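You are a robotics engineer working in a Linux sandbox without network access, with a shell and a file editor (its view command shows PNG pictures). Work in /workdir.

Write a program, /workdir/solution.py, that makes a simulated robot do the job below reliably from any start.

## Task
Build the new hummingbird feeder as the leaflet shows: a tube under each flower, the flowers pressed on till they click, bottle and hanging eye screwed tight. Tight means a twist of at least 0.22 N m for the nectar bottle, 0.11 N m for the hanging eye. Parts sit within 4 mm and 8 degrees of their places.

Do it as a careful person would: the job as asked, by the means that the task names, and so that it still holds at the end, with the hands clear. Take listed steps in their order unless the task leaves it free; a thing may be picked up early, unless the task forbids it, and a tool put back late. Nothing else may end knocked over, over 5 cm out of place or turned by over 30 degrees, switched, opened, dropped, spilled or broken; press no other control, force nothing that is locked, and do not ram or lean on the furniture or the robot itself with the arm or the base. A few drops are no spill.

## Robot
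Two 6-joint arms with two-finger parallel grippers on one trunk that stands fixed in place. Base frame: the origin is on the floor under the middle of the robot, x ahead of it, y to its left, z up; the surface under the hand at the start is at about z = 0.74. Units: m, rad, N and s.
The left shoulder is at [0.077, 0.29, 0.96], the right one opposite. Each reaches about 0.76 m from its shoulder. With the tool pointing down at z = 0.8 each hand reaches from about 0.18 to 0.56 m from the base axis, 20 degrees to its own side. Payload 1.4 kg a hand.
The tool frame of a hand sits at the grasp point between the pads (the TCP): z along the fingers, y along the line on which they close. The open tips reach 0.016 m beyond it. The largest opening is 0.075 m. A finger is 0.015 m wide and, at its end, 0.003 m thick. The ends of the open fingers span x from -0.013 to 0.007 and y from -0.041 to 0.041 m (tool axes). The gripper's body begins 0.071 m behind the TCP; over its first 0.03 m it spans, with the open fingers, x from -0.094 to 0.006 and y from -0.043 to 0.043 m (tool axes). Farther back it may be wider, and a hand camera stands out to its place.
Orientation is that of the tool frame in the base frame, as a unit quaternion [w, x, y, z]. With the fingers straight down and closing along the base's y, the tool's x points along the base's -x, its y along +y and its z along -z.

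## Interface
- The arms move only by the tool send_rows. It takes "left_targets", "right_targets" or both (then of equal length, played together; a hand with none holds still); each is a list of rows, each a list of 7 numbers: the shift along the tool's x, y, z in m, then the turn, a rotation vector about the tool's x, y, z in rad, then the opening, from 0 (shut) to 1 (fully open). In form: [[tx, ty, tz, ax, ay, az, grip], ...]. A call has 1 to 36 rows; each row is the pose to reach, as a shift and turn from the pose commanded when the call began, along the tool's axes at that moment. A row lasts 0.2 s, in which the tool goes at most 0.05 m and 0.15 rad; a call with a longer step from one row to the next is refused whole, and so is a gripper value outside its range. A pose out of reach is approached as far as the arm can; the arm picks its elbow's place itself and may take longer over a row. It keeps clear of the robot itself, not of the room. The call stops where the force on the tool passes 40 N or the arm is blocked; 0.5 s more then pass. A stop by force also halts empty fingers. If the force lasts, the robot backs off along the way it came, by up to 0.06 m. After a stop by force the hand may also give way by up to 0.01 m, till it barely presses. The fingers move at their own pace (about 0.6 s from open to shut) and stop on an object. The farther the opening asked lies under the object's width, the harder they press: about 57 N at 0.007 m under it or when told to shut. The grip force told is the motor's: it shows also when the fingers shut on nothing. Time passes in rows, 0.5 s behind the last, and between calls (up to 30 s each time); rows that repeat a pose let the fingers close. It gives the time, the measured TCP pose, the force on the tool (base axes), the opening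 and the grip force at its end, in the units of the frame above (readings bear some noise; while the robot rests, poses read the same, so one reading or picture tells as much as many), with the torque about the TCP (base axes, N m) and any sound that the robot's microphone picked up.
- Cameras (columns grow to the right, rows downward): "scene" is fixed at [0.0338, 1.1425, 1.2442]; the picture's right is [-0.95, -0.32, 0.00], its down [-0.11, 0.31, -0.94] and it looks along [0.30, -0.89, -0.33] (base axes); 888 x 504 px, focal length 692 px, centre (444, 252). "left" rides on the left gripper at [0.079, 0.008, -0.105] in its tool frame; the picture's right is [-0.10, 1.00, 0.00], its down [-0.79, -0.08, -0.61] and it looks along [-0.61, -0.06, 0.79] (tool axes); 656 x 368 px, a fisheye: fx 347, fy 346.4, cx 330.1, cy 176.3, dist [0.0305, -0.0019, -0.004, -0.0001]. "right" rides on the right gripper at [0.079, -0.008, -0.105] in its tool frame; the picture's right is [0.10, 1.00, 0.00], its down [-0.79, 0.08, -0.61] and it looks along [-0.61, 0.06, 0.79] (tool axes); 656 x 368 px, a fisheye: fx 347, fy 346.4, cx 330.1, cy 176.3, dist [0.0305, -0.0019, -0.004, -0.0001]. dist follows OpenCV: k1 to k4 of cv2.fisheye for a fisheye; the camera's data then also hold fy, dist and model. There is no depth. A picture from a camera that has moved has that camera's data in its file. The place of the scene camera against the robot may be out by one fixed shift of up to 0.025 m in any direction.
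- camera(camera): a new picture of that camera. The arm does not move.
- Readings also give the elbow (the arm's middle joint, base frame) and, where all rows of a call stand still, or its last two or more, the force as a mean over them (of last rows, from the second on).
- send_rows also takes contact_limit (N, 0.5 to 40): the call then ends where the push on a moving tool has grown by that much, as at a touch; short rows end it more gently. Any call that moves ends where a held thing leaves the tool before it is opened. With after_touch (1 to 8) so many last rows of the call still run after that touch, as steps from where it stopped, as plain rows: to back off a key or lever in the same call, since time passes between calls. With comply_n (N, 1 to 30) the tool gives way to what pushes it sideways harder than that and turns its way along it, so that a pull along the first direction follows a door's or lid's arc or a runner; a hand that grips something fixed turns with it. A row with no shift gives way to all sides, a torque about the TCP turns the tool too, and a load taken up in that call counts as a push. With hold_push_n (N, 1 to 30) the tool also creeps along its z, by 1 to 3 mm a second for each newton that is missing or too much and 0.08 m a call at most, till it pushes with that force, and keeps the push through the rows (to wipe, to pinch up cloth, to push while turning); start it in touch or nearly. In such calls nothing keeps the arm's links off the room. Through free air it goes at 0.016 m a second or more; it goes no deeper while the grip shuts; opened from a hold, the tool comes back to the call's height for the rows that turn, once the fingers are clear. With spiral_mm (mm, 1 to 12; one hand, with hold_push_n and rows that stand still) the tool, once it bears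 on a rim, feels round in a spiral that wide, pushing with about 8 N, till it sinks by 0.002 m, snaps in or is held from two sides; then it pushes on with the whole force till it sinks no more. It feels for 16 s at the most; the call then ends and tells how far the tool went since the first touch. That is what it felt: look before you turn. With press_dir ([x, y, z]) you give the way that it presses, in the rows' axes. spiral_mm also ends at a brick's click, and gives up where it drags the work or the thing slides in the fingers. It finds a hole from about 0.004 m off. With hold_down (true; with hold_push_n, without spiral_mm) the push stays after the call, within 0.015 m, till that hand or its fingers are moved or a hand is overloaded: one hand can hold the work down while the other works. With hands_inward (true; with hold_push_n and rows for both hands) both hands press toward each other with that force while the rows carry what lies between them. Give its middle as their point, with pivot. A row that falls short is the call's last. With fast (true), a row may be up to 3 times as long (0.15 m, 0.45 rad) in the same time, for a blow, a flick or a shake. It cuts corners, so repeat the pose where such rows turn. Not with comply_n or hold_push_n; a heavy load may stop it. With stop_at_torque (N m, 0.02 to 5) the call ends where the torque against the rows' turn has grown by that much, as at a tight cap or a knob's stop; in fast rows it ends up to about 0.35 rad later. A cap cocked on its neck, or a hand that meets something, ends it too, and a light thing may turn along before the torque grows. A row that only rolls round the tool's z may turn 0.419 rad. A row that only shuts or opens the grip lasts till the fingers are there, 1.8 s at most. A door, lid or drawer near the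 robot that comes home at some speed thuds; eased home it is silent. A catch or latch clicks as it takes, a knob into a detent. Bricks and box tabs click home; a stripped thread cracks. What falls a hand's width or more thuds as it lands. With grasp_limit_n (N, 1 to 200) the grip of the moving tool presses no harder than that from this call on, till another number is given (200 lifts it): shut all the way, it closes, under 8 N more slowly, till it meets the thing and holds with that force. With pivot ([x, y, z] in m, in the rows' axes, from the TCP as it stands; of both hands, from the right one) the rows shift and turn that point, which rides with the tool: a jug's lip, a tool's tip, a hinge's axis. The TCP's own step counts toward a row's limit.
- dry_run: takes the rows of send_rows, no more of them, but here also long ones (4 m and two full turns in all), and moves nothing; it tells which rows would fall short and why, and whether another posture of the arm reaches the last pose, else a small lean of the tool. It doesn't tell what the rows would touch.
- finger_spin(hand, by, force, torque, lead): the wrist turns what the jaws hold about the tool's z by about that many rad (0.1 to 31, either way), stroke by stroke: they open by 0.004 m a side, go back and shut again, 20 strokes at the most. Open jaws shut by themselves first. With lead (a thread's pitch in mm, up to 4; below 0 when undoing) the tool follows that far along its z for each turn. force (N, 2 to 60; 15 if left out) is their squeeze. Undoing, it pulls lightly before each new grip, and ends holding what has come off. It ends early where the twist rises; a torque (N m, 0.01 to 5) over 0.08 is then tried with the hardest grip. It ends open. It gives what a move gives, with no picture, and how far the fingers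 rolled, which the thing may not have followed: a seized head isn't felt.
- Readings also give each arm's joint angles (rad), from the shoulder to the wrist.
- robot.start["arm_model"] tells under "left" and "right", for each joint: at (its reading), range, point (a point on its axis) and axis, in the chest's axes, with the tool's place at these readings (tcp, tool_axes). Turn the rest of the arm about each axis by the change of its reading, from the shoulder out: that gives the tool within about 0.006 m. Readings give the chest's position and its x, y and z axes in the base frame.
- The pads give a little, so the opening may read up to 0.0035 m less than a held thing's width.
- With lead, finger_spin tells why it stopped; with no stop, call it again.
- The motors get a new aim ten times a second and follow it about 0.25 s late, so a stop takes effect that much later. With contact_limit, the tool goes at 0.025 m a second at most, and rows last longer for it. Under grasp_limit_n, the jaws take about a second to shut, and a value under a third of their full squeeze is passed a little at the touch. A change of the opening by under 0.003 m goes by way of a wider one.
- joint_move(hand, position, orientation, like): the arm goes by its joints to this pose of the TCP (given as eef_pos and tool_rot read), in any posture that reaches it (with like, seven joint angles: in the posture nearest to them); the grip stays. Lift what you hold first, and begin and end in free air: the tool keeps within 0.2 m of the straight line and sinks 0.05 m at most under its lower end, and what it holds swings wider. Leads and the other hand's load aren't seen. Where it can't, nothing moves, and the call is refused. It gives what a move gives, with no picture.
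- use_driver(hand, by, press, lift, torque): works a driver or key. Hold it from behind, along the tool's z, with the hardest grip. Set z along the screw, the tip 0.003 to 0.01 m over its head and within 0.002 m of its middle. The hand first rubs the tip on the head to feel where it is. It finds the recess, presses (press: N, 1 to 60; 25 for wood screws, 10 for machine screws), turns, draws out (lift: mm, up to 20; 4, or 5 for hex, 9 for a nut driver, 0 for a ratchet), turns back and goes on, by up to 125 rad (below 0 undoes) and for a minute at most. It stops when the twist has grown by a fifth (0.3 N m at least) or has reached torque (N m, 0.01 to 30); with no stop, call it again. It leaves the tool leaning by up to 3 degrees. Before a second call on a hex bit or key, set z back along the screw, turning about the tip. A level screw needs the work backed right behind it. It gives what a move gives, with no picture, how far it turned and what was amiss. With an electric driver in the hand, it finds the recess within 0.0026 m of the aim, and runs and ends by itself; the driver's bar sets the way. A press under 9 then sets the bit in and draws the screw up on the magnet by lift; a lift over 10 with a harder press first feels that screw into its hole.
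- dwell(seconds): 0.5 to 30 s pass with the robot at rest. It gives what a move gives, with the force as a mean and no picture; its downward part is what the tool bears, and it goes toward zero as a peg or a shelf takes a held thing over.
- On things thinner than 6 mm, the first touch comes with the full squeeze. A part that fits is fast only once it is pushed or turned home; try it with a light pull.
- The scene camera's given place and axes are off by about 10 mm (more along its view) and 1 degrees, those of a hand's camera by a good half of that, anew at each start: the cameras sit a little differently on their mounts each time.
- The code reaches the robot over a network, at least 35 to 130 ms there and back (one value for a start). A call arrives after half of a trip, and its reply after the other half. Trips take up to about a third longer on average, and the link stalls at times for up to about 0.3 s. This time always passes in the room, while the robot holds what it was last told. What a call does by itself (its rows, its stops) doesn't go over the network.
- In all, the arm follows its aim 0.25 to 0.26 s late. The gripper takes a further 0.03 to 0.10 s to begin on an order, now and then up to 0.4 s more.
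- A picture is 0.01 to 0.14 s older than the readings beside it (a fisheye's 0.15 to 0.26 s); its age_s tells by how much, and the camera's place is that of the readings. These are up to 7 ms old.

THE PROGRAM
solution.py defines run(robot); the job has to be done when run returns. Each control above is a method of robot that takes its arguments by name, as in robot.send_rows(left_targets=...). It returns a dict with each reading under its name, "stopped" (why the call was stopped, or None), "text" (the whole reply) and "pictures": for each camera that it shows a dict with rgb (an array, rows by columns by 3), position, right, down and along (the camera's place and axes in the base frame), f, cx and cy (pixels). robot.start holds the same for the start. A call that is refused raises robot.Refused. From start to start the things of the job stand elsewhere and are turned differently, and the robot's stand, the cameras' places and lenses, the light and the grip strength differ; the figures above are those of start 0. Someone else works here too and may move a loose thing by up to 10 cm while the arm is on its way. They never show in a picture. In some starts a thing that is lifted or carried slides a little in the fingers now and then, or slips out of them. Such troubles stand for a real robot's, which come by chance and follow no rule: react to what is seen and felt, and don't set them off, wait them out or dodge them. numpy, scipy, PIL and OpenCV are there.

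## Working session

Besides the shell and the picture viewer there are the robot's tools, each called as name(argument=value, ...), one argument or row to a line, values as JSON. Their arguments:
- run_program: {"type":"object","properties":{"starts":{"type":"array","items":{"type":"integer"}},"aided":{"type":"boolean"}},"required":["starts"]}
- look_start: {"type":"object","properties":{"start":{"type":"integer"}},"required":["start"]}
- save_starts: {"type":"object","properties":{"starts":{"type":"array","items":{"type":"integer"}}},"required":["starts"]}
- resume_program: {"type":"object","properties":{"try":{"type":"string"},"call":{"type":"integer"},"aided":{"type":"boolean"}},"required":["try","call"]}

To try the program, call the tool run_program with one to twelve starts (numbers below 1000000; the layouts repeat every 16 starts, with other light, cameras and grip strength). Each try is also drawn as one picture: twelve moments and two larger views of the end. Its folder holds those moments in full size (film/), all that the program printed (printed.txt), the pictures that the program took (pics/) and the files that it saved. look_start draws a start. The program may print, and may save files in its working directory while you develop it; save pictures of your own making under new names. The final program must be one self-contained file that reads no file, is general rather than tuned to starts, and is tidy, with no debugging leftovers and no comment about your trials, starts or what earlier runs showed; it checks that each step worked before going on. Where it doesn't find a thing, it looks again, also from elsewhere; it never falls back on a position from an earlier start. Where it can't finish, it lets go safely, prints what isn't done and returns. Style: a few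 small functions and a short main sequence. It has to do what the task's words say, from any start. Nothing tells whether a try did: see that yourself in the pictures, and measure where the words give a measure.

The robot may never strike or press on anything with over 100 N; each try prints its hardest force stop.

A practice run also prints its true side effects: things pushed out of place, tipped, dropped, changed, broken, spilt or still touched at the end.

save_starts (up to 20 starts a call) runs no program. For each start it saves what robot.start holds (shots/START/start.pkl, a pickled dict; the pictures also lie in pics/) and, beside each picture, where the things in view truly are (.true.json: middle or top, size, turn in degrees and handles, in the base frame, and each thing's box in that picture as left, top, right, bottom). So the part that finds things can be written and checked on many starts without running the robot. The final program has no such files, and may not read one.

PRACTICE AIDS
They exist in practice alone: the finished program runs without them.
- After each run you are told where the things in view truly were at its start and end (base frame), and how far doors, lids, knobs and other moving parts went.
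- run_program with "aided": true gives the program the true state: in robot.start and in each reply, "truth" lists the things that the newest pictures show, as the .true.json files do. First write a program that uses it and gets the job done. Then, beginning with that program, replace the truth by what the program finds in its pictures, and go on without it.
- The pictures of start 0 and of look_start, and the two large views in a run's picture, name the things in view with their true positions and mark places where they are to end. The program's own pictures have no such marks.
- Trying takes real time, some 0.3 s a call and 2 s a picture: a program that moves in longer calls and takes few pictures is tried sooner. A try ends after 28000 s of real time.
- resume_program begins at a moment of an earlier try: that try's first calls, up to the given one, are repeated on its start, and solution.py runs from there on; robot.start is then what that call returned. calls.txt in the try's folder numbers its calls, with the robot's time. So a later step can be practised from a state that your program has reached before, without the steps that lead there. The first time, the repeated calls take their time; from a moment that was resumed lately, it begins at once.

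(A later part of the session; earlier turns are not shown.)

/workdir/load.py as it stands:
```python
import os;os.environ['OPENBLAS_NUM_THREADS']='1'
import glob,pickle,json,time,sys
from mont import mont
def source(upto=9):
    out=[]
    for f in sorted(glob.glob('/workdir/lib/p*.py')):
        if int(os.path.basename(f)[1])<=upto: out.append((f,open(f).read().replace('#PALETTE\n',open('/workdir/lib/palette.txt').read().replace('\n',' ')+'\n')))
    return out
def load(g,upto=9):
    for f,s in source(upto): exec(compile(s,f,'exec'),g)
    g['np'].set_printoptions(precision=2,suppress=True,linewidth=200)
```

```bash
cd /workdir && cat lib/p4_world.py
```

```text
# ---------------------------------------------------------------- what is where

# How many there are, the turn after which one looks the same (0: any), the tilts at which it can rest,
# and the patches by which it is spotted: colours, height on its axis and size in mm.
Kind = namedtuple('Kind', 'count period tilts patches')
KINDS = {
    'basin': Kind(1, 2 * pi / 5, (0,), [((WHITE,), 22, 150)]),
    'cover': Kind(1, 2 * pi / 5, (0,), [((RED,), 5, 115)]),
    'bottle': Kind(1, 0, (0, pi / 2, 1.2, 0.85), [((GLASS,), 60, 60), ((RED,), 99, 26), ((RED,), 6, 22)]),
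    'moat': Kind(1, 0, (0, pi, 1.41), [((BLUE, NAVY), 13, 47)]),
    'ring': Kind(1, 0, (0,), [((BLACK,), 3, 26)]),
    'perch': Kind(5, pi, (0, 1.54), [((GREEN,), 33, 25)]),
    'rack': Kind(2, pi, (0,), [((WOOD, GREEN), 12, 110)]),
    'board': Kind(1, pi, (0,), [((WOOD,), 6, 95)]),
    'flower': Kind(5, 2 * pi / 5, (0, pi, 1.3), [((YELLOW,), 12, 26)]),
    'eye': Kind(1, pi, (0, 1.72), [((BRASS, YELLOW), 20, 20)]),
    'tube': Kind(5, 0, (0, 1.43, pi), [((WHITE,), 19, 16)]),
}
WOODEN = ('rack', 'board')
CELL, MAP_CORNER, MAP_CELLS = 0.005, np.array([0.1, -0.8]), (170, 320)
MAP_POINTS = np.dstack([np.indices(MAP_CELLS).transpose(1, 2, 0) * CELL + MAP_CORNER, np.full(MAP_CELLS, TABLE_Z)])

# Spreads of a pose: shifts in mm, then turns in mrad.
STANDING, FALLEN = (3, 3, 0.1, 3, 3, 50), (3, 3, 2, 90, 90, 70)
IN_HAND, SEATED = (2, 2, 2, 40, 60, 40), (1.5, 1.5, 2, 20, 20, 30)
OFFSETS, PLAY = np.array([12, 15, 22, 40, 30, 45]) * MM, np.array([4, 3, 3, 5, 6, 6]) * MM
# In the middle of its workspace the tool's position reads about right, whatever the joints' offsets.
Q_MIDDLE = np.array([0, 0.3, 1.8, 1.05, 0, 0])
MIDDLE = {side: forward(side, Q_MIDDLE)[:3, 3] for side in SHOULDER}


def adjoint(origin, R=np.eye(3)):
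    """Takes a shift and a turn about the origin, in the axes R, to a twist about the base's origin."""
    return np.block([[R, skew(origin) @ R], [0 * R, R]])


def spread(sigmas, pivot=(0, 0, 0)):
    root = adjoint(pivot) * np.array(sigmas) * MM
    return root @ root.T


def twisted(T, twist):
    return pose(T[:3, 3] + twist[:3] + np.cross(twist[3:], T[:3, 3]), rot(twist[3:]) @ T[:3, :3])


def resting(kind, tilt, yaw, xy, floor=TABLE_Z):
    """The pose of a part that rests at this tilt with its middle over xy."""
    T = turn(z=yaw) @ turn(y=tilt)
    return at(*(xy - T[:2, :3] @ MESH[kind].middle), floor - apply(T, MESH[kind].corners)[:, 2].min()) @ T


class Body:
    """A rigid thing whose pose on its parent (the table, a hand or the basin) is estimated."""

    def __init__(self, world, kind, parent, T, sigmas, doubt=1.0):
        self.world, self.kind, self.mesh = world, kind, MESH.get(kind)
        self.cells = world.enrol(self, 6)
        self.seen, self.credit = False, 0
        self.put(parent, T, sigmas, doubt)

    def put(self, parent, T, sigmas, doubt=1.0, pivot=None):
        """Set the pose anew; sigmas tell how far a nudge may move it, doubt how much of that it is off now."""
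        self.parent, self.T = parent, T.copy()
        middle = T[:3, :3] @ self.mesh.middle if self.mesh else np.zeros(3)
        self.nudge = spread(sigmas, middle if pivot is None else pivot - T[:3, 3])
        if self.kind in KINDS and not KINDS[self.kind].period:
            spin = np.r_[0, 0, 0, T[:3, 2]]
            across = np.eye(6) - np.outer(spin, spin)
            self.nudge = across @ self.nudge @ across
        self.world.P[self.cells] = self.world.P[:, self.cells] = 0
        self.loosen(doubt)

    def loosen(self, share):
        self.world.P[np.ix_(self.cells, self.cells)] += self.nudge * share ** 2

    def pose(self):
        return self.parent.pose() @ self.T if self.parent else self.T.copy()

    def middle(self):
        return apply(self.pose(), [self.mesh.middle])[0]

    def motion(self):
        """The body's twist for each error in the estimate."""
        A = self.parent.motion() if self.parent else np.zeros((6, len(self.world.P)))
        A[:, self.cells] = adjoint(self.pose()[:3, 3], self.pose()[:3, :3] @ self.T[:3, :3].T)
        return A

    def correct(self, change):
        self.T = pose(self.T[:3, 3] + change[:3], rot(change[3:]) @ self.T[:3, :3])


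class Hand:
    """Where a tool truly is: the joint readings plus their estimated offsets and play."""

    def __init__(self, world, side, q, offsets, mount):
        self.world, self.side, self.q = world, side, q
        self.cells, self.error = world.enrol(self, 15), np.r_[offsets, np.zeros(9)]
        world.P[self.cells, self.cells] = np.r_[OFFSETS, PLAY, [0.003] * 3] ** 2
        self.camera = Body(world, 'camera', self, mount, (6, 4, 6, 8, 8, 8))
        self.parts = [Body(world, kind, self, np.eye(4), np.zeros(6)) for kind in ('finger', 'thumb', 'palm')]
        self.moved(q, FULL_OPENING)

    def read(self, reply):
        self.moved(read_joints(reply, self.side), reply[self.side + '_width'])

    def moved(self, q, width):
        travel, play, P = abs(q - self.q), self.cells[6:12], self.world.P
        kept = np.exp(-travel * [12, 1, 1, 6, 12, 12] - 0.3 * travel.sum() - 0.01)
        P[play] *= kept[:, None]
        P[:, play] *= kept
        P[play, play] += (1 - kept ** 2) * PLAY ** 2
        self.q, self.width = q, width
        self.correct(np.r_[np.zeros(6), self.error[6:12] * (kept - 1), np.zeros(3)])
        for finger, sign in zip(self.parts, (1, -1)):
            finger.put(self, at(y=sign * self.width / 2), (0.3, 1.5, 0.3, 10, 2, 2), 0.3)

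    def pose(self):
        return self.T

    def true_pose(self, q):
        return at(*self.shift) @ forward(self.side, q + self.error[:6] + self.error[6:12])

    def joints_for(self, T):
        return inverse(self.side, at(*-self.shift) @ T) - self.error[:6] - self.error[6:12]

    def motion(self):
        J, A = jacobian(self.side, self.q + self.error[:6], -self.shift), np.zeros((6, len(self.world.P)))
        A[:, self.cells] = np.c_[J, J, np.eye(6, 3)]
        A[:3, self.cells[:6]] -= jacobian(self.side, Q_MIDDLE + self.error[:6], MIDDLE[self.side] - self.shift)[:3]
        return A

    def correct(self, change):
        self.error += change
        self.shift = self.error[12:] + MIDDLE[self.side] - forward(self.side, Q_MIDDLE + self.error[:6])[:3, 3]
        self.T = self.true_pose(self.q)


class World:
    """One Kalman filter over both arms' errors and every thing's pose, fed by outlines in the pictures."""

    def __init__(self, start):
        self.reset([(side, read_joints(start, side), np.zeros(6), MOUNT[side]) for side in SHOULDER])

    def start_over(self):
        """Forget everything, but begin from what has been learnt of the arms."""
        self.reset([(side, hand.q, hand.error[:6], hand.camera.T) for side, hand in self.hands.items()])

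    def reset(self, hands):
        self.P, self.members, self.bare = np.zeros((260, 260)), [], np.zeros(MAP_CELLS, np.uint8)
        self.hands = {hand[0]: Hand(self, *hand) for hand in hands}

    def enrol(self, member, size):
        cells = np.setdiff1d(np.arange(len(self.P)), [cell for other in self.members for cell in other.cells])[:size]
        self.members.append(member)
        return cells

    def things(self, *kinds):
        return [body for body in self.members if isinstance(body, Body) and body.kind in (kinds or KINDS)]

    def observe(self, hand, rgb, search=()):
        """Correct the estimate by a picture; also look in it for missing things of the kinds in search."""
        picture = Picture(rgb)
        self.track(picture, hand, hand.parts[:2])
        for body in self.things():
            body.seen = False
        self.track(picture, hand, [body for body in self.in_view(hand) if body.kind in KINDS])
        if search:
            for kind in search:
                self.discover(picture, hand, kind)
            self.map_table(picture, hand)
        return picture

    def in_view(self, hand):
        view, shown = inv(hand.camera.pose()), []
        for body in self.things():
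            if in_frame(project(apply(view @ body.pose(), body.mesh.corners))).any():
                shown.append(body)
        return shown + hand.parts

    def scene(self, hand, bodies):
        view = inv(hand.camera.pose())
        return [(body.mesh, view @ body.pose()) for body in bodies]

    def track(self, picture, hand, bodies):
        if not bodies:
            return
        others = [body for body in self.in_view(hand) if body not in bodies]
        found = zip(bodies, contours(self.scene(hand, bodies), self.scene(hand, others)))
        for body, contour in sorted(found, key=lambda pair: -len(pair[1].points)):
            if len(contour.points) >= 12:
                self.follow(picture, hand, body, contour)

    def follow(self, picture, hand, body, contour):
        """Fit one body; if it lies farther off than the estimate allows, it has been nudged."""
        A = body.motion() - hand.camera.motion()
        expected, own = A @ self.P @ A.T, A[:, body.cells]
        match = picture.match(contour, body.pose(), hand.camera.pose(), expected + own @ body.nudge @ own.T)
        body.seen = match.quality > 0.45
        if body.seen:
            surprise = np.linalg.solve(np.eye(6) + match.weight @ expected, match.weight @ match.twist) @ match.twist
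            body.loosen(1.0 if surprise > 25 else 0.04)
            if not body.credit and not body.parent:
                free = body.cells[[0, 1, 5]]
                self.P[free, free] += 0.1 * np.array([1, 1, body.nudge[5, 5] > 1e-4])
            body.credit = min(body.credit + 1, 2)
            self.absorb(A, match)
        elif body.kind in KINDS:
            pixels = project(apply(inv(hand.camera.pose()) @ body.pose(), contour.points)) - 2 * contour.normals
            if picture.belief(pixels, contour.outside, contour.inside).mean() > 0.4 or body.credit < 2:
                body.credit = max(body.credit - 1, 0)
            if not body.credit and not body.parent and not self.riders(body):
                self.members.remove(body)
        return match

    def absorb(self, A, match):
        PA = self.P @ A.T
        gain = PA @ inv(np.eye(6) + match.weight @ A @ PA)
        self.P -= gain @ match.weight @ PA.T
        self.P = (self.P + self.P.T) / 2
        for member in self.members:
            member.correct(gain[member.cells] @ match.pull)

    def riders(self, parent):
        return [body for body in self.things() if body.parent is parent]

    def blobs(self, picture, hand, kind):
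        """Viewing rays to the kind's patches that no known thing explains, each with the patch's height."""
        camera, unexplained = hand.camera.pose(), np.ones(SIZE[::-1], np.uint8)
        for body in self.in_view(hand):
            for _, rings in PIECES[body.kind] if (body.kind in WOODEN) == (kind in WOODEN) else ():
                pixels = project(apply(inv(camera) @ body.pose(), rings.reshape(-1, 3) * MM))
                hull = cv2.convexHull(pixels.round().astype(np.int32))
                cv2.polylines(cv2.fillConvexPoly(unexplained, hull, 0), [hull], True, 0, 3)
        for colours, height, size in KINDS[kind].patches:
            tried = []
            for odds in (0.3, 3):
                mask = cv2.morphologyEx(picture.mask(colours, odds) & unexplained, cv2.MORPH_OPEN, np.ones((2, 2)))
                _, _, stats, centres = cv2.connectedComponentsWithStats(cv2.morphologyEx(mask, cv2.MORPH_CLOSE, np.ones((3, 3))))
                for area, ray in zip(stats[1:, 4], pixel_rays(centres[1:]) @ camera[:3, :3].T):
                    distance = (TABLE_Z + min(height, 50) * MM - camera[2, 3]) / min(ray[2], -1e-3)
                    x, y, _ = camera[:3, 3] + ray * distance
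                    fits = 0.55 < np.sqrt(area) * distance / FOCAL[0] / (size * MM) < 1.6
                    if fits and area > 50 and 0.13 < x < 0.85 and abs(y) < 0.75 and all(norm(ray - r) > 0.01 for r in tried):
                        tried.append(ray)
                        yield ray, height * MM

    def floor_under(self, kind, tilt, xy):
        if kind == 'perch' and not tilt:
            return TABLE_Z + 0.004
        for wood in self.things(*WOODEN) if MESH[kind].radius < 0.04 else ():
            top = wood.mesh.corners.max(0)
            if (abs(apply(inv(wood.pose()), [[*xy, TABLE_Z]])[0, :2]) < top[:2]).all():
                return TABLE_Z + top[2]
        return TABLE_Z

    def rest_on_ray(self, kind, tilt, yaw, eye, ray, height):
        """The resting pose that has the point at this height of its axis on the ray."""
        floor, T = TABLE_Z, resting(kind, tilt, yaw, 0, 0)
        point = apply(T, [[0, 0, height]])[0]
        for _ in range(2):
            xy = (eye + ray * (floor + point[2] - eye[2]) / ray[2] - point)[:2]
            floor = self.floor_under(kind, tilt, xy)
        return at(*xy, floor) @ T

    def guesses(self, picture, camera, kind, tilt, ray, height):
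        period = KINDS[kind].period if tilt in (0, pi) else 2 * pi
        yaws = np.arange(0, period - 0.01, pi / 10) if period else [0]
        poses = np.array([self.rest_on_ray(kind, tilt, yaw, camera[:3, 3], ray, height) for yaw in yaws])
        likeness = picture.likeness(MESH[kind], inv(camera) @ poses)
        return [poses[k] for k in np.argsort(-likeness)[:4] if likeness[k] > 0.3]

    def best_fit(self, picture, hand, mesh, poses, sigmas):
        """Fit rough guesses to the picture, keep refining the best, and give its quality and pose."""
        camera, others = hand.camera.pose(), ()
        A = inv(adjoint(poses[0][:3, 3])) @ hand.camera.motion()
        sigmas = np.hypot(sigmas, np.sqrt(np.diag(A @ self.P @ A.T)) / MM)
        for scale, keep in ((1.0, 3), (0.5, 1), (0.25, 1)):
            fits = []
            for T in poses:
                contour, = contours([(mesh, inv(camera) @ T)], others)
                if len(contour.points) >= 16:
                    middle = apply(T, [mesh.middle])[0]
                    doubt = spread([3 + 200 * mesh.radius] * 2 + [1, *sigmas[3:5], 200], middle)
                    doubt[:3, :3] += np.outer(*[unit(middle - camera[:3, 3]) * sigmas[2] * MM] * 2)
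                    match = picture.match(contour, T, camera, doubt * scale ** 2)
                    fits.append((match.quality, twisted(T, match.twist)))
            fits = sorted(fits, key=lambda fit: -fit[0])[:keep]
            if not fits or fits[0][0] < 0.25:
                return 0, None
            poses, others = [T for _, T in fits], self.scene(hand, self.in_view(hand))
        return fits[0]

    def discover(self, picture, hand, kind):
        """Try each resting pose of a missing kind on each unexplained patch, and admit what fits."""
        for ray, height in self.blobs(picture, hand, kind) if self.lacks(kind) else ():
            best = 0.55, None, 0
            for tilt in KINDS[kind].tilts if self.lacks(kind) else ():
                poses = self.guesses(picture, hand.camera.pose(), kind, tilt, ray, height) if best[0] < 0.85 else []
                if poses:
                    quality, T = self.best_fit(picture, hand, MESH[kind], poses, FALLEN if tilt % pi else STANDING)
                    best = max(best, (quality - 0.08 * bool(tilt), T, tilt), key=lambda fit: fit[0])
            if best[1] is not None:
                self.admit(picture, hand, kind, *best[1:])

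    def lacks(self, kind):
        return len(self.things(kind)) < KINDS[kind].count

    def admit(self, picture, hand, kind, T, tilt):
        middle, eye = apply(T, [MESH[kind].middle])[0], hand.camera.pose()[:3, 3]
        yaw = np.arctan2(T[1, 2], T[0, 2]) if tilt % pi else heading(T @ turn(y=-tilt))
        T = self.rest_on_ray(kind, lean(T) if tilt % pi else tilt, yaw, eye, middle - eye, MESH[kind].middle[2])
        if all(norm(other.pose()[:3, 3] - T[:3, 3]) > 0.013 for other in self.things(kind)):
            self.track(picture, hand, [Body(self, kind, None, T, FALLEN if tilt % pi else STANDING)])

    def map_table(self, picture, hand):
        """Mark the places where the bare table shows."""
        pixels = project(apply(inv(hand.camera.pose()), MAP_POINTS)).astype('f')
        table = cv2.erode(picture.mask([TABLE], 1), np.ones((3, 3)))
        self.bare |= cv2.morphologyEx(cv2.remap(table, pixels, None, cv2.INTER_NEAREST), cv2.MORPH_OPEN, np.ones((3, 3)))
```

```bash
cd /workdir && cat lib/p5_plan.py lib/p6_arm.py
```

```text
# ---------------------------------------------------------------- planning

TIP_CORNERS = np.array([[0.006, 0, 0.016], [-0.005, 0, 0.016]])
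LENS = np.array([0.0795, 0, -0.1055])
ALL_ROUND = np.arange(24) * pi / 12

# How a part is held: the height on its axis, the directions in which the pads may close and its width there (mm).
HOLDS = {
    'basin': [(57, ALL_ROUND, 18)],
    'cover': [(14.5, ALL_ROUND, 37.6)],
    'tube': [(26, ALL_ROUND, 14.3)],
    'flower': [(14, np.arange(10) * pi / 5, 30)],
    'perch': [(36, (0, pi), 7.7), (36, (pi / 2, -pi / 2), 56)],
    'ring': [(3, ALL_ROUND, 35.5)],
    'bottle': [(76, ALL_ROUND, 56)],
    'moat': [(21, ALL_ROUND, 51.5)],
    'eye': [(26, (pi / 2, -pi / 2), 5), (26, (0, pi), 28)],
}
Grasp = namedtuple('Grasp', 'T width tilt')
Plan = namedtuple('Plan', 'side grasp opening goal')


def robot_dots():
    """The robot's own plate and shoulders."""
    plate = product((0.09, 0.12, 0.15), np.arange(-0.45, 0.46, 0.01), (0.81, 0.835, 0.86))
    posts = [(x + dx, y + dy, z) for x, y, _ in SHOULDER.values() for dx, dy in arc(0.075) for z in np.arange(0.87, 1.1, 0.02)]
    return np.array([*plate, *posts]) + [0.008, 0, 0]


def unknown_dots(world):
    """A steep hill over every large place far back where neither bare table nor a known thing has shown."""
    unknown = cv2.morphologyEx(1 - world.bare, cv2.MORPH_CLOSE, np.ones((5, 5))) & (1 - footprints(world.things(), 0.02))
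    unknown = cv2.morphologyEx(unknown, cv2.MORPH_OPEN, np.ones((11, 11)))
    unknown[(MAP_POINTS[..., 0] < 0.5) | (abs(MAP_POINTS[..., 1]) > 0.52)] = 0
    height = cv2.distanceTransform(unknown, cv2.DIST_L2, 3) * CELL * 3
    return (MAP_POINTS + height[..., None] * [0, 0, 1])[(height > 0) & (height < 0.3)][::3]


def footprints(bodies, margin):
    taken = np.zeros(MAP_CELLS, np.uint8)
    for body in bodies:
        cells = ((apply(body.pose(), body.mesh.dots)[:, :2] - MAP_CORNER) / CELL).round().astype(int)
        taken[tuple(np.clip(cells, 0, np.array(MAP_CELLS) - 1).T)] = 1
    return (cv2.distanceTransform(1 - taken, cv2.DIST_L2, 3) * CELL <= margin).astype(np.uint8)


def obstacles(world, moving=None):
    """Dots on everything but the thing that is being moved and what rides on it."""
    fixed = [body for body in world.things() if not moving or moving not in (body, body.parent)]
    return np.vstack([robot_dots(), unknown_dots(world), *[apply(body.pose(), body.mesh.dots) for body in fixed]])


def hand_clearance(T, opening, dots):
    """The gap between the dots and the fingers, palm and camera of a hand at T."""
    x, y, z = apply(inv(T), dots).T
    y = abs(y) - opening / 2
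    thickness = np.interp(z, (-0.06, -0.011, 0.016), (0.026, 0.0076, 0.003))
    fingers = np.max([x - 0.006, z - 0.016, -0.06 - z, 0.7 * (z - x - 0.021), -y - 0.01, y - thickness], 0)
    y = y + opening / 2
    palm = np.max([x - 0.006, -0.094 - x, z + 0.06, -0.25 - z, y - 0.05], 0)
    camera = np.sqrt((x - np.clip(x, 0, LENS[0])) ** 2 + np.maximum(y - 0.008, 0) ** 2 + (z - LENS[2]) ** 2) - 0.018
    over_table = apply(T, [LENS, (-0.094, 0, -0.066)])[:, 2] - TABLE_Z - [0.014, 0]
    return min(fingers.min(), palm.min() - 0.003, camera.min() - 0.003, over_table.min())


def load_clearance(T, mesh, dots):
    x, y, z = apply(inv(T), dots).T
    return np.max([np.hypot(x, y) - norm(mesh.corners[:, :2], axis=1).max(), -z, z - 2 * mesh.middle[2]], 0).min()


def grasps(kind, T):
    """Tool poses that hold a part at pose T, with the pads closing level."""
    floor = apply(T, MESH[kind].corners)[:, 2].min()
    for height, directions, width in HOLDS[kind]:
        point = apply(T, [[0, 0, height * MM]])[0]
        for x, y, z in np.c_[np.cos(directions), np.sin(directions)] @ T[:3, :2].T:
            for tilt in np.radians(np.arange(-56, 57, 7)) if abs(z) < 0.14 else ():
                tool = at(*point) @ turn(z=np.arctan2(-x, y)) @ turn(y=-tilt) @ DOWN @ at(0.001 - 0.003 * np.sin(tilt), 0, -0.009)
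                lift = max(floor, TABLE_Z) + 0.001 - apply(tool, TIP_CORNERS)[:, 2].min()
                yield Grasp(at(z=max(lift, 0)) @ tool, width * MM, tilt)


def backed_off(T, distance):
    return at(*unit([0, 0, 1] - T[:3, 2]) * distance) @ T


def strain(hand, T):
    """A cost that grows near the arm's limits and is endless beyond them."""
    q = hand.joints_for(T)
    cost = 0.1 * q[..., 5] ** 2 + np.maximum(0.3 - slack(q), 0) * 2 + np.maximum(0.9 - q[..., 2], 0) * 1.5
    return np.where((slack(q) > 0.06) & (q[..., 2] > 0.42), cost, np.inf)


def crowding(clearance):
    return np.inf if clearance < 0.001 else 3 * max(1 - clearance / 0.012, 0) ** 2


def plan_transfer(world, body, goals, rise, tilts=(-1, 1), sides=SHOULDER):
    """The easiest arm, grasp and goal for moving a part; it comes down on the goal from rise above."""
    options = [grasp for grasp in grasps(body.kind, body.pose()) if tilts[0] <= grasp.tilt <= tilts[1]]
    if not options or not len(goals):
        return None
    dots, picks = obstacles(world, body), np.array([grasp.T for grasp in options])
    best = np.inf, None
    for hand in (world.hands[side] for side in sides):
        cost = strain(hand, picks) + 0.1 * strain(hand, np.array([backed_off(T, 0.045) for T in picks]))
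        cost += [2 * (grasp.tilt - 0.1) ** 2 + 20 * grasp.width for grasp in options]
        for k in np.argsort(cost):
            if cost[k] >= best[0]:
                break
            width, places = options[k].width, goals @ inv(body.pose()) @ picks[k]
            total = cost[k] + strain(hand, places) + 0.1 * strain(hand, at(z=rise) @ places)
            if total.min() < best[0]:
                tight, opening = min((crowding(hand_clearance(picks[k], opening, dots)) + 2e-4 / (opening - width) ** 2, opening)
                                     for opening in np.minimum(width + np.array([0.009, 0.014, 0.022]), FULL_OPENING))
                for g in np.argsort(total)[:10]:
                    if total[g] + tight < best[0]:
                        full = total[g] + tight + crowding(hand_clearance(places[g], width + 0.008, dots) + 0.003)
                        best = min(best, (full, Plan(hand.side, options[k], opening, g)), key=lambda pair: pair[0])
    return best[1]


def straight(hand, start, end, step):
    """Joint angles along the straight way between two tool poses."""
    shift, spin = end[:3, 3] - start[:3, 3], rotvec(end @ inv(start))
    shares = np.linspace(0, 1, int(max(norm(shift) / step, norm(spin) / 0.09)) + 2)[1:]
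    return hand.joints_for(np.array([pose(start[:3, 3] + shift * s, rot(spin * s) @ start[:3, :3]) for s in shares]))


def raised(hand, T, height):
    """Joint angles for the pose lifted to a height, drawn in toward or out from the shoulder as reach demands."""
    inward = unit((SHOULDER[hand.side] - T[:3, 3]) * [1, 1, 0])
    for draw, tilt in sorted(product(np.arange(0, 0.2, 0.02), (0, 0.2, 0.4, 0.7)), key=lambda pair: pair[0] + pair[1] / 4):
        R = rot(np.cross([0, 0, 1], inward) * tilt) @ T[:3, :3]
        q = hand.joints_for(pose([*(T[:3, 3] + inward * draw)[:2], max(T[2, 3], height)], R))
        if slack(q) > 0.04 and q[2] > 0.38:
            return q
    return hand.joints_for(T)


def plan_route(world, hand, end, opening, load):
    """The lowest way up, across and down that keeps the hand and its load well clear of everything."""
    dots, best = obstacles(world, load), (-np.inf, None)

    def clearance(T):
        return min(hand_clearance(T, opening, dots), load_clearance(T @ load.T, load.mesh, dots) if load else 1)

    ends = [(T[:3, 3], clearance(T)) for T in (hand.T, end)]
    for height in min(hand.T[2, 3], end[2, 3]) + np.arange(0, 0.3, 0.025):
        corners = [hand.q, raised(hand, hand.T, height), raised(hand, end, height), hand.joints_for(end)]
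        if np.isnan(corners).any():
            continue
        path = np.vstack([np.linspace(a, b, int(abs((b - a) * [1.3, 1.3, 1, 1, 1, 0.7]).max() / 0.085) + 2)
                          for a, b in zip(corners, corners[1:])])
        margin = min(clearance(T) - min(0.02, *[gap + 0.15 * norm(T[:3, 3] - p) - 0.003 for p, gap in ends])
                     for T in map(hand.true_pose, path))
        best = max(best, (margin, path), key=lambda pair: pair[0])
        if margin > 0:
            break
    return best[1]


def free_spots(world, body, centre, count=8):
    """Places on the bare table with room around them for the body, the nearest to a point first."""
    others = [other for other in world.things() if body not in (other, other.parent)]
    table = cv2.morphologyEx(world.bare | footprints(world.things(), 0.02), cv2.MORPH_CLOSE, np.ones((7, 7)))
    radius = norm(body.mesh.corners[:, :2], axis=1).max()
    room = (cv2.distanceTransform(table, cv2.DIST_L2, 3) * CELL > max(0.75 * radius, 0.06)) & (footprints(others, max(radius + 0.02, 0.05)) == 0)
    points, spots = MAP_POINTS[room][:, :2], []
    while len(points) and len(spots) < count:
        spots.append(points[norm(points - centre, axis=1).argmin()])
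        points = points[norm(points - spots[-1], axis=1) > 0.04]
    return spots
# ---------------------------------------------------------------- moving an arm

FRICTION = np.array([8, 23, 15, 17, 16, 13]) * MM


class Mishap(Exception):
    """A step did not work out."""


class Arm:
    """Moves one hand to true poses, leading each joint by as much as its friction holds it back."""

    def __init__(self, robot, world, side):
        self.robot, self.world, self.side = robot, world, side
        self.command, self.opening = self.hand.q, FULL_OPENING
        self.sag, self.kick = np.zeros(6), FRICTION * 1.25

    @property
    def hand(self):
        return self.world.hands[self.side]

    @property
    def load(self):
        return next(iter(self.world.riders(self.hand)), None)

    def send(self, commands, **options):
        """Play joint commands as rows; steps that are too long for a row are split."""
        path = [self.command]
        for q in np.clip(commands, Q_LOW + [0, 0, 0.3, 0.01, 0.01, 0.01], Q_HIGH - 0.01):
            step = inv(forward(self.side, path[-1])) @ forward(self.side, q)
            path += list(np.linspace(path[-1], q, int(max(norm(step[:3, 3]) / 0.047, norm(rotvec(step)) / 0.143)) + 2)[1:])
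        for first in range(1, len(path), 36):
            steps = [inv(forward(self.side, self.command)) @ forward(self.side, q) for q in path[first:first + 36]]
            rows = [[*T[:3, 3].tolist(), *rotvec(T).tolist(), float(self.opening / FULL_OPENING)] for T in steps]
            reply = self.robot.send_rows(**{self.side + '_targets': rows}, **options)
            self.command = path[first + len(rows) - 1]
            self.hand.read(reply)
            if reply['stopped'] or 'out of reach' in reply['text']:
                self.rest()
                raise Mishap(reply['stopped'] or 'a pose was out of reach')
        return reply

    def rest(self):
        """Command the pose that the hand is in."""
        T, self.command = forward(self.side, self.hand.q), self.hand.q
        orientation = np.roll(Rotation.from_matrix(T[:3, :3]).as_quat(), 1)
        with suppress(self.robot.Refused):
            self.hand.read(self.robot.joint_move(hand=self.side, position=T[:3, 3].tolist(), orientation=orientation.tolist()))

    def follow(self, path, hold=2, relax=True, **options):
        if path is None or np.isnan(path).any():
            raise Mishap('there is no way to that pose')
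        path = np.vstack([self.hand.q, path])
        lead, commands = np.zeros(6), []
        for before, q in zip(path, path[1:]):
            lead = np.clip(lead + (q - before) / 0.0015, -1, 1)
            commands.append(q + self.sag + lead * FRICTION)
        return self.send(commands + commands[-1:] * hold + [path[-1] + self.sag] * relax, **options)

    def move(self, T, step=0.01, **options):
        return self.follow(straight(self.hand, self.hand.T, T, step), **options)

    def travel(self, T):
        self.follow(plan_route(self.world, self.hand, T, max(self.opening, self.hand.width), self.load))
        self.learn_sag()

    def learn_sag(self):
        self.sag += 0.25 * np.clip(self.command - self.sag - self.hand.q, -0.01, 0.01) * [0, 1, 1, 1, 0.5, 0]

    def settle(self, T, point, across=0.0005, height=0.0012):
        """Bring a point of the tool to where it is at T: by the whole arm, then by small kicks of the wrist."""
        for attempt in range(12):
            here = apply(self.hand.T, [point])[0]
            shift, spin = apply(T, [point])[0] - here, rotvec(T @ inv(self.hand.T))
            if attempt < 6 and (abs(shift[2]) > height * (1 + attempt / 6) or norm(shift) > 0.004 or norm(spin[:2]) > 0.03):
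                self.move(T)
                self.learn_sag()
            elif norm(shift[:2]) > across or abs(spin[2]) > 0.012:
                J = jacobian(self.side, self.hand.q + self.hand.error[:6], here - self.hand.shift)[[0, 1, 5], 3:]
                self.flick(np.r_[0, 0, 0, np.clip(np.linalg.solve(J, [*shift[:2], spin[2]]), -0.04, 0.04)])
            else:
                break

    def flick(self, wanted):
        wanted = wanted * (abs(wanted) > [1, 1, 1, 0.001, 0.0015, 0.003])
        before = self.hand.q
        self.send([before + self.sag + np.sign(wanted) * self.kick + np.clip(1.5 * wanted, -0.015, 0.015) + wanted,
                   before + self.sag + wanted])
        short = np.sign(wanted) * (before + wanted - self.hand.q)
        self.kick = np.clip(self.kick + np.clip(0.7 * short, -0.002, 0.002), 0.7 * FRICTION, 2 * FRICTION)

    def grip(self, opening, **options):
        self.opening = min(opening, FULL_OPENING)
        return self.send([self.command] * 2, **options)

    def look(self, search=()):
        rgb = self.robot.camera(camera=self.side)['pictures'][self.side]['rgb']
        self.world.observe(self.hand, rgb, search)
        return rgb
```

```bash
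cd /workdir && cat lib/p7_job.py view.py
```

```text
# ---------------------------------------------------------------- handling parts

# Where each part sits on the basin, and how far above that its lowest end meets the mouth of its place.
Place = namedtuple('Place', 'seats depth')
PLACES = {
    'cover': Place([at(z=0.027)], 0.0375),
    'tube': Place([T @ at(0.05, 0, 0.011) for T in FIVE], 0.02),
    'flower': Place([T @ at(0.05, 0, 0.031) for T in FIVE], 0.0117),
    'perch': Place([T @ at(0.1039, 0, 0.004) for T in FIVE], 0.0165),
    'ring': Place([at(z=0.048)], 0.0165),
}
# Poses of the right hand from which the table is looked over: x, y, z, turn and tilt.
PARK = (0.27, -0.48, 0.97, 0.9, 0)
VIEWS = [(0.30, -0.18, 0.96, 1.4, 0), (0.42, -0.14, 0.97, 0.3, 0.2), (0.36, -0.24, 0.96, -1.2, 0), (0.43, -0.36, 0.97, 0, 0.2)]


def view_pose(side, x, y, z, yaw, tilt):
    sign = 1 if side == 'right' else -1
    return at(x, y * sign, z) @ turn(z=yaw * sign) @ turn(y=-tilt) @ DOWN


def turns_of(kind, seats):
    """The seats, each in every turn at which the part fits it."""
    period = KINDS[kind].period if kind in ('cover', 'perch') else pi / 12
    return np.array([seat @ turn(z=yaw) for seat in seats for yaw in np.arange(0, 2 * pi - 0.01, period)])


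class Builder:
    def __init__(self, robot):
        self.robot, self.world = robot, World(robot.start)
        self.arms = {side: Arm(robot, self.world, side) for side in SHOULDER}

    @property
    def basin(self):
        return self.world.things('basin')[0]

    def park(self, arm):
        T = view_pose(arm.side, *PARK)
        if norm((arm.hand.T - T)[:3, 3]) > 0.04:
            arm.travel(T)

    def use(self, side):
        """The arm of that side, with the other one out of its way."""
        for arm in self.arms.values():
            if arm.side != side:
                self.park(arm)
        return self.arms[side]

    def calibrate(self):
        """Look over the table; the arms' offsets are found from its large things first, then everything is."""
        shots = [(side, arm.hand.q, arm.hand.width, self.robot.start['pictures'][side]['rgb']) for side, arm in self.arms.items()]
        large = ('basin', 'cover', 'ring')
        for side, _, _, rgb in shots * 2:
            self.world.observe(self.world.hands[side], rgb, large)
        for side, view in [('right', PARK), *product(['left'], VIEWS + [PARK]), *product(['right'], VIEWS[::-1])]:
            arm = self.arms[side]
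            arm.opening = 0.008
            arm.travel(view_pose(side, *view))
            shots.append((side, arm.hand.q, arm.hand.width, arm.look(large)))
        self.world.start_over()
        for side, q, width, rgb in shots:
            self.world.hands[side].moved(q, width)
            self.world.observe(self.world.hands[side], rgb, KINDS)

    def pick(self, body, plan):
        arm, hold = self.use(plan.side), inv(body.pose()) @ plan.grasp.T
        arm.opening = plan.opening
        arm.travel(backed_off(plan.grasp.T, 0.045))
        for distance in (0.02, 0):
            arm.look()
            if not body.seen:
                raise Mishap(f'the {body.kind} is not where it was')
            T = backed_off(body.pose() @ hold, distance)
            arm.settle(T, (0, 0, 0.009), *((0.002, 0.004) if distance else (0.001, 0.0012)))
        arm.look()
        if not body.seen:
            raise Mishap(f'the {body.kind} is not where it was')
        arm.settle(body.pose() @ hold, (0, 0, 0.009), 0.0007, 0.002)
        arm.grip(plan.grasp.width + 0.004)
        arm.grip(0)
        if not -0.0045 < arm.hand.width - plan.grasp.width < 0.003:
            arm.grip(plan.opening)
            raise Mishap(f'the fingers missed the {body.kind}')
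        T = inv(arm.hand.T) @ body.pose()
        body.put(arm.hand, T, IN_HAND, 0.4, np.array([0, 0, 0.009]))
        arm.move(at(z=0.025) @ arm.hand.T, 0.005)
        arm.look()
        return arm

    def aim(self, arm, seat, gap, rough=False):
        """Hold the load's lower end just over a place, so that a dip of the shoulder alone sets it in."""
        body = arm.load
        for _ in range(1 if rough else 5):
            arm.look()
            if not self.basin.seen:
                raise Mishap('the basin is not where it was')
            mouth = self.basin.pose() @ seat
            dip = jacobian(arm.side, arm.hand.q, mouth[:3, 3])[:3, 1]
            above = (body.pose() - mouth)[2, 3]
            near = 0.0005 < above < gap + 0.0015
            goal = at(*dip / dip[2] * (above if near else gap)) @ mouth
            if near and norm((goal - body.pose())[:2, 3]) < 0.0006:
                break
            arm.settle(goal @ inv(body.T), body.T[:3, 3], *((0.003, 0.003) if rough else (0.0004, 0.0012)))

    def insert(self, arm, seat):
        body = arm.load
        depth = PLACES[body.kind].depth
        mouth = at(z=depth) @ seat
        arm.travel(self.basin.pose() @ at(z=0.02) @ mouth @ inv(body.T))
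        self.aim(arm, mouth, 0.005, rough=True)

        def sunk():
            return (self.basin.pose() @ mouth - body.pose())[2, 3]

        for _ in range(5):
            self.aim(arm, mouth, 0.002)
            dip = jacobian(arm.side, arm.hand.q, body.pose()[:3, 3])[2, 1]
            arm.follow([arm.hand.q + np.eye(6)[1] * (sunk() - 0.002) / dip])
            note('dip', sunk())
            arm.move(self.basin.pose() @ at(z=-0.008) @ mouth @ inv(body.T), 0.003)
            note('enter', sunk())
            if sunk() > 0.004:
                return
            arm.look()
            arm.move(at(z=0.003 + sunk()) @ arm.hand.T)
        raise Mishap(f'the {body.kind} did not go in')

    def release(self, arm, parent, T):
        body = arm.load
        arm.grip(arm.hand.width + 0.011)
        body.put(parent, T, SEATED if parent else STANDING)
        arm.move(backed_off(arm.hand.T, 0.03), 0.006)
        arm.look()

    def open_seats(self, kind):
        taken = [body.T for body in self.world.riders(self.basin) if body.kind == kind]
        return [seat for seat in PLACES[kind].seats if all(norm((seat - T)[:2, 3]) > 0.02 for T in taken)]

    def fit(self, kind):
        seats = turns_of(kind, self.open_seats(kind))
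        for body in self.world.things(kind):
            plan = not body.parent and plan_transfer(self.world, body, self.basin.pose() @ at(z=0.004) @ seats, PLACES[kind].depth + 0.02)
            if plan:
                arm, seat = self.pick(body, plan), seats[plan.goal]
                self.insert(arm, seat)
                arm.move(self.basin.pose() @ at(z=-0.012 if kind == 'flower' else -0.002) @ seat @ inv(body.T), 0.004)
                note('seated', (inv(seat) @ inv(self.basin.pose()) @ body.pose())[:3, 3])
                self.release(arm, self.basin, seat)
                note('after', (inv(seat) @ body.T)[:3, 3], body.seen)
                return
        raise Mishap('no plan')
# view.py run cols scale [x0 y0 x1 y1] -- calls   (a-b ranges allowed; prefix r = raw)
from load import *
load(globals(),4);exec(open('lib/dbg.py').read())
def records(d):
    f=open(d+'/rec.pkl','rb');R=[]
    while 1:
        try: R.append(pickle.load(f))
        except Exception: break
    P=[p for p in sorted(glob.glob(d+'/pics/*.png'),key=lambda p:int(os.path.basename(p).split('_')[0])) if '/000_' not in p and 'scene' not in p]
    for r,p in zip(R,P[len(P)-len(R):] if len(P)>len(R)+1 else P): r['file']=p
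    return R
def draw(r,sc,box,raw=False):
    im=cv2.resize(cv2.imread(r['file']),None,fx=sc,fy=sc,interpolation=cv2.INTER_CUBIC);S=[(MESH[k],inv(r['cam'])@T) for k,T,_,_ in r['B']]
    for b,q,(m,T),c in zip(r['B'],r['Q'],S,contours(S)) if not raw else ():
        uv=project(apply(T,c.points))
        for u in uv: cv2.circle(im,tuple((((u+.5)*sc-.5)*4).round().astype(int)),2,(0,255,0) if b[2] else (255,0,255),-1,cv2.LINE_AA,2)
        if len(uv) and b[0] in KINDS: cv2.putText(im,b[0][:2]+'%d'%(q*100),tuple((uv[uv[:,0].argmax()]*sc).astype(int)),0,0.4,(0,0,0),1,cv2.LINE_AA)
    x0,y0,x1,y1=(int(v*sc) for v in box);return im[y0:y1,x0:x1]
if __name__=='__main__':
    a=sys.argv;k=a.index('--');d=sorted(glob.glob(f'runs/{a[1]}*'))[0];R=records(d);box=list(map(int,a[4:k])) or (0,0,656,330);ims=[];lab=[]
    for x in a[k+1:]:
        raw=x[0]=='r';x=x.lstrip('r')
        sel=[r for r in R if int(x.split('-')[0])<=r['call']<=int(x.split('-')[1])] if '-' in x else [min(R,key=lambda r:abs(r['call']-int(x)))]
        ims+=[draw(r,float(a[3]),box,raw) for r in sel];lab+=['%d%s'%(r['call'],r['side'][0]) for r in sel]
    mont(ims,int(a[2]),'v/m.png',1,lab)
```

run_program(
  starts=[21],
  aided=true,
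)

```text
start 21: the program ran to its end; ended at 380 s after 285 calls; force stops 0; side effects: none; picture: runs/010_start21/film.png
truly, at the start (base frame, m): feeder basin middle [0.39, -0.134, 0.773], turned 2.0 degrees; feeder cover middle [0.507, 0.114, 0.751], turned -106.0 degrees; feed tube middle [0.377, 0.067, 0.756], turned 147.0 degrees; feeder perch middle [0.301, -0.296, 0.765], turned -87.0 degrees; feed tube middle [0.453, 0.289, 0.756], turned 145.0 degrees; feeder perch middle [0.303, -0.342, 0.765], turned -87.0 degrees; feed tube middle [0.248, -0.075, 0.756], turned -11.0 degrees; feeder perch middle [0.306, -0.388, 0.765], turned -87.0 degrees; feed tube middle [0.369, 0.175, 0.756], turned -111.0 degrees; feeder perch middle [0.309, -0.434, 0.765], turned -87.0 degrees; feed tube middle [0.272, 0.184, 0.756], turned 70.0 degrees; feeder perch middle [0.311, -0.48, 0.765], turned -87.0 degrees; seal ring middle [0.335, 0.35, 0.743], turned -24.0 degrees; ant moat middle [0.705, 0.155, 0.753], turned 146.0 degrees; feeder flower middle [0.381, -0.378, 0.75], turned -74.0 degrees; feeder flower middle [0.561, -0.048, 0.75], turned -130.0 degrees
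truly, at the end (base frame, m): feeder basin middle [0.39, -0.134, 0.773], turned 2.0 degrees; feeder cover middle [0.393, -0.145, 0.779], turned -142.0 degrees; feeder perch middle [0.301, -0.296, 0.765], turned -87.0 degrees; feed tube middle [0.453, 0.289, 0.756], turned 145.0 degrees; feeder perch middle [0.304, -0.342, 0.765], turned -87.0 degrees; feed tube middle [0.248, -0.075, 0.756], turned -11.0 degrees; feeder perch middle [0.454, -0.224, 0.767], turned -52.0 degrees; feed tube middle [0.342, -0.128, 0.767], turned -165.0 degrees; feeder perch middle [0.309, -0.434, 0.765], turned -87.0 degrees; feed tube middle [0.272, 0.184, 0.756], turned 70.0 degrees; feeder perch middle [0.311, -0.48, 0.765], turned -87.0 degrees; seal ring middle [0.389, -0.141, 0.793], turned -94.0 degrees; ant moat middle [0.705, 0.155, 0.753], turned 146.0 degrees; feeder flower middle [0.381, -0.378, 0.75], turned -74.0 degrees; feeder flower middle [0.561, -0.048, 0.75], turned -130.0 degrees; feeder flower middle [0.237, -0.503, 0.75], turned -60.0 degrees
```

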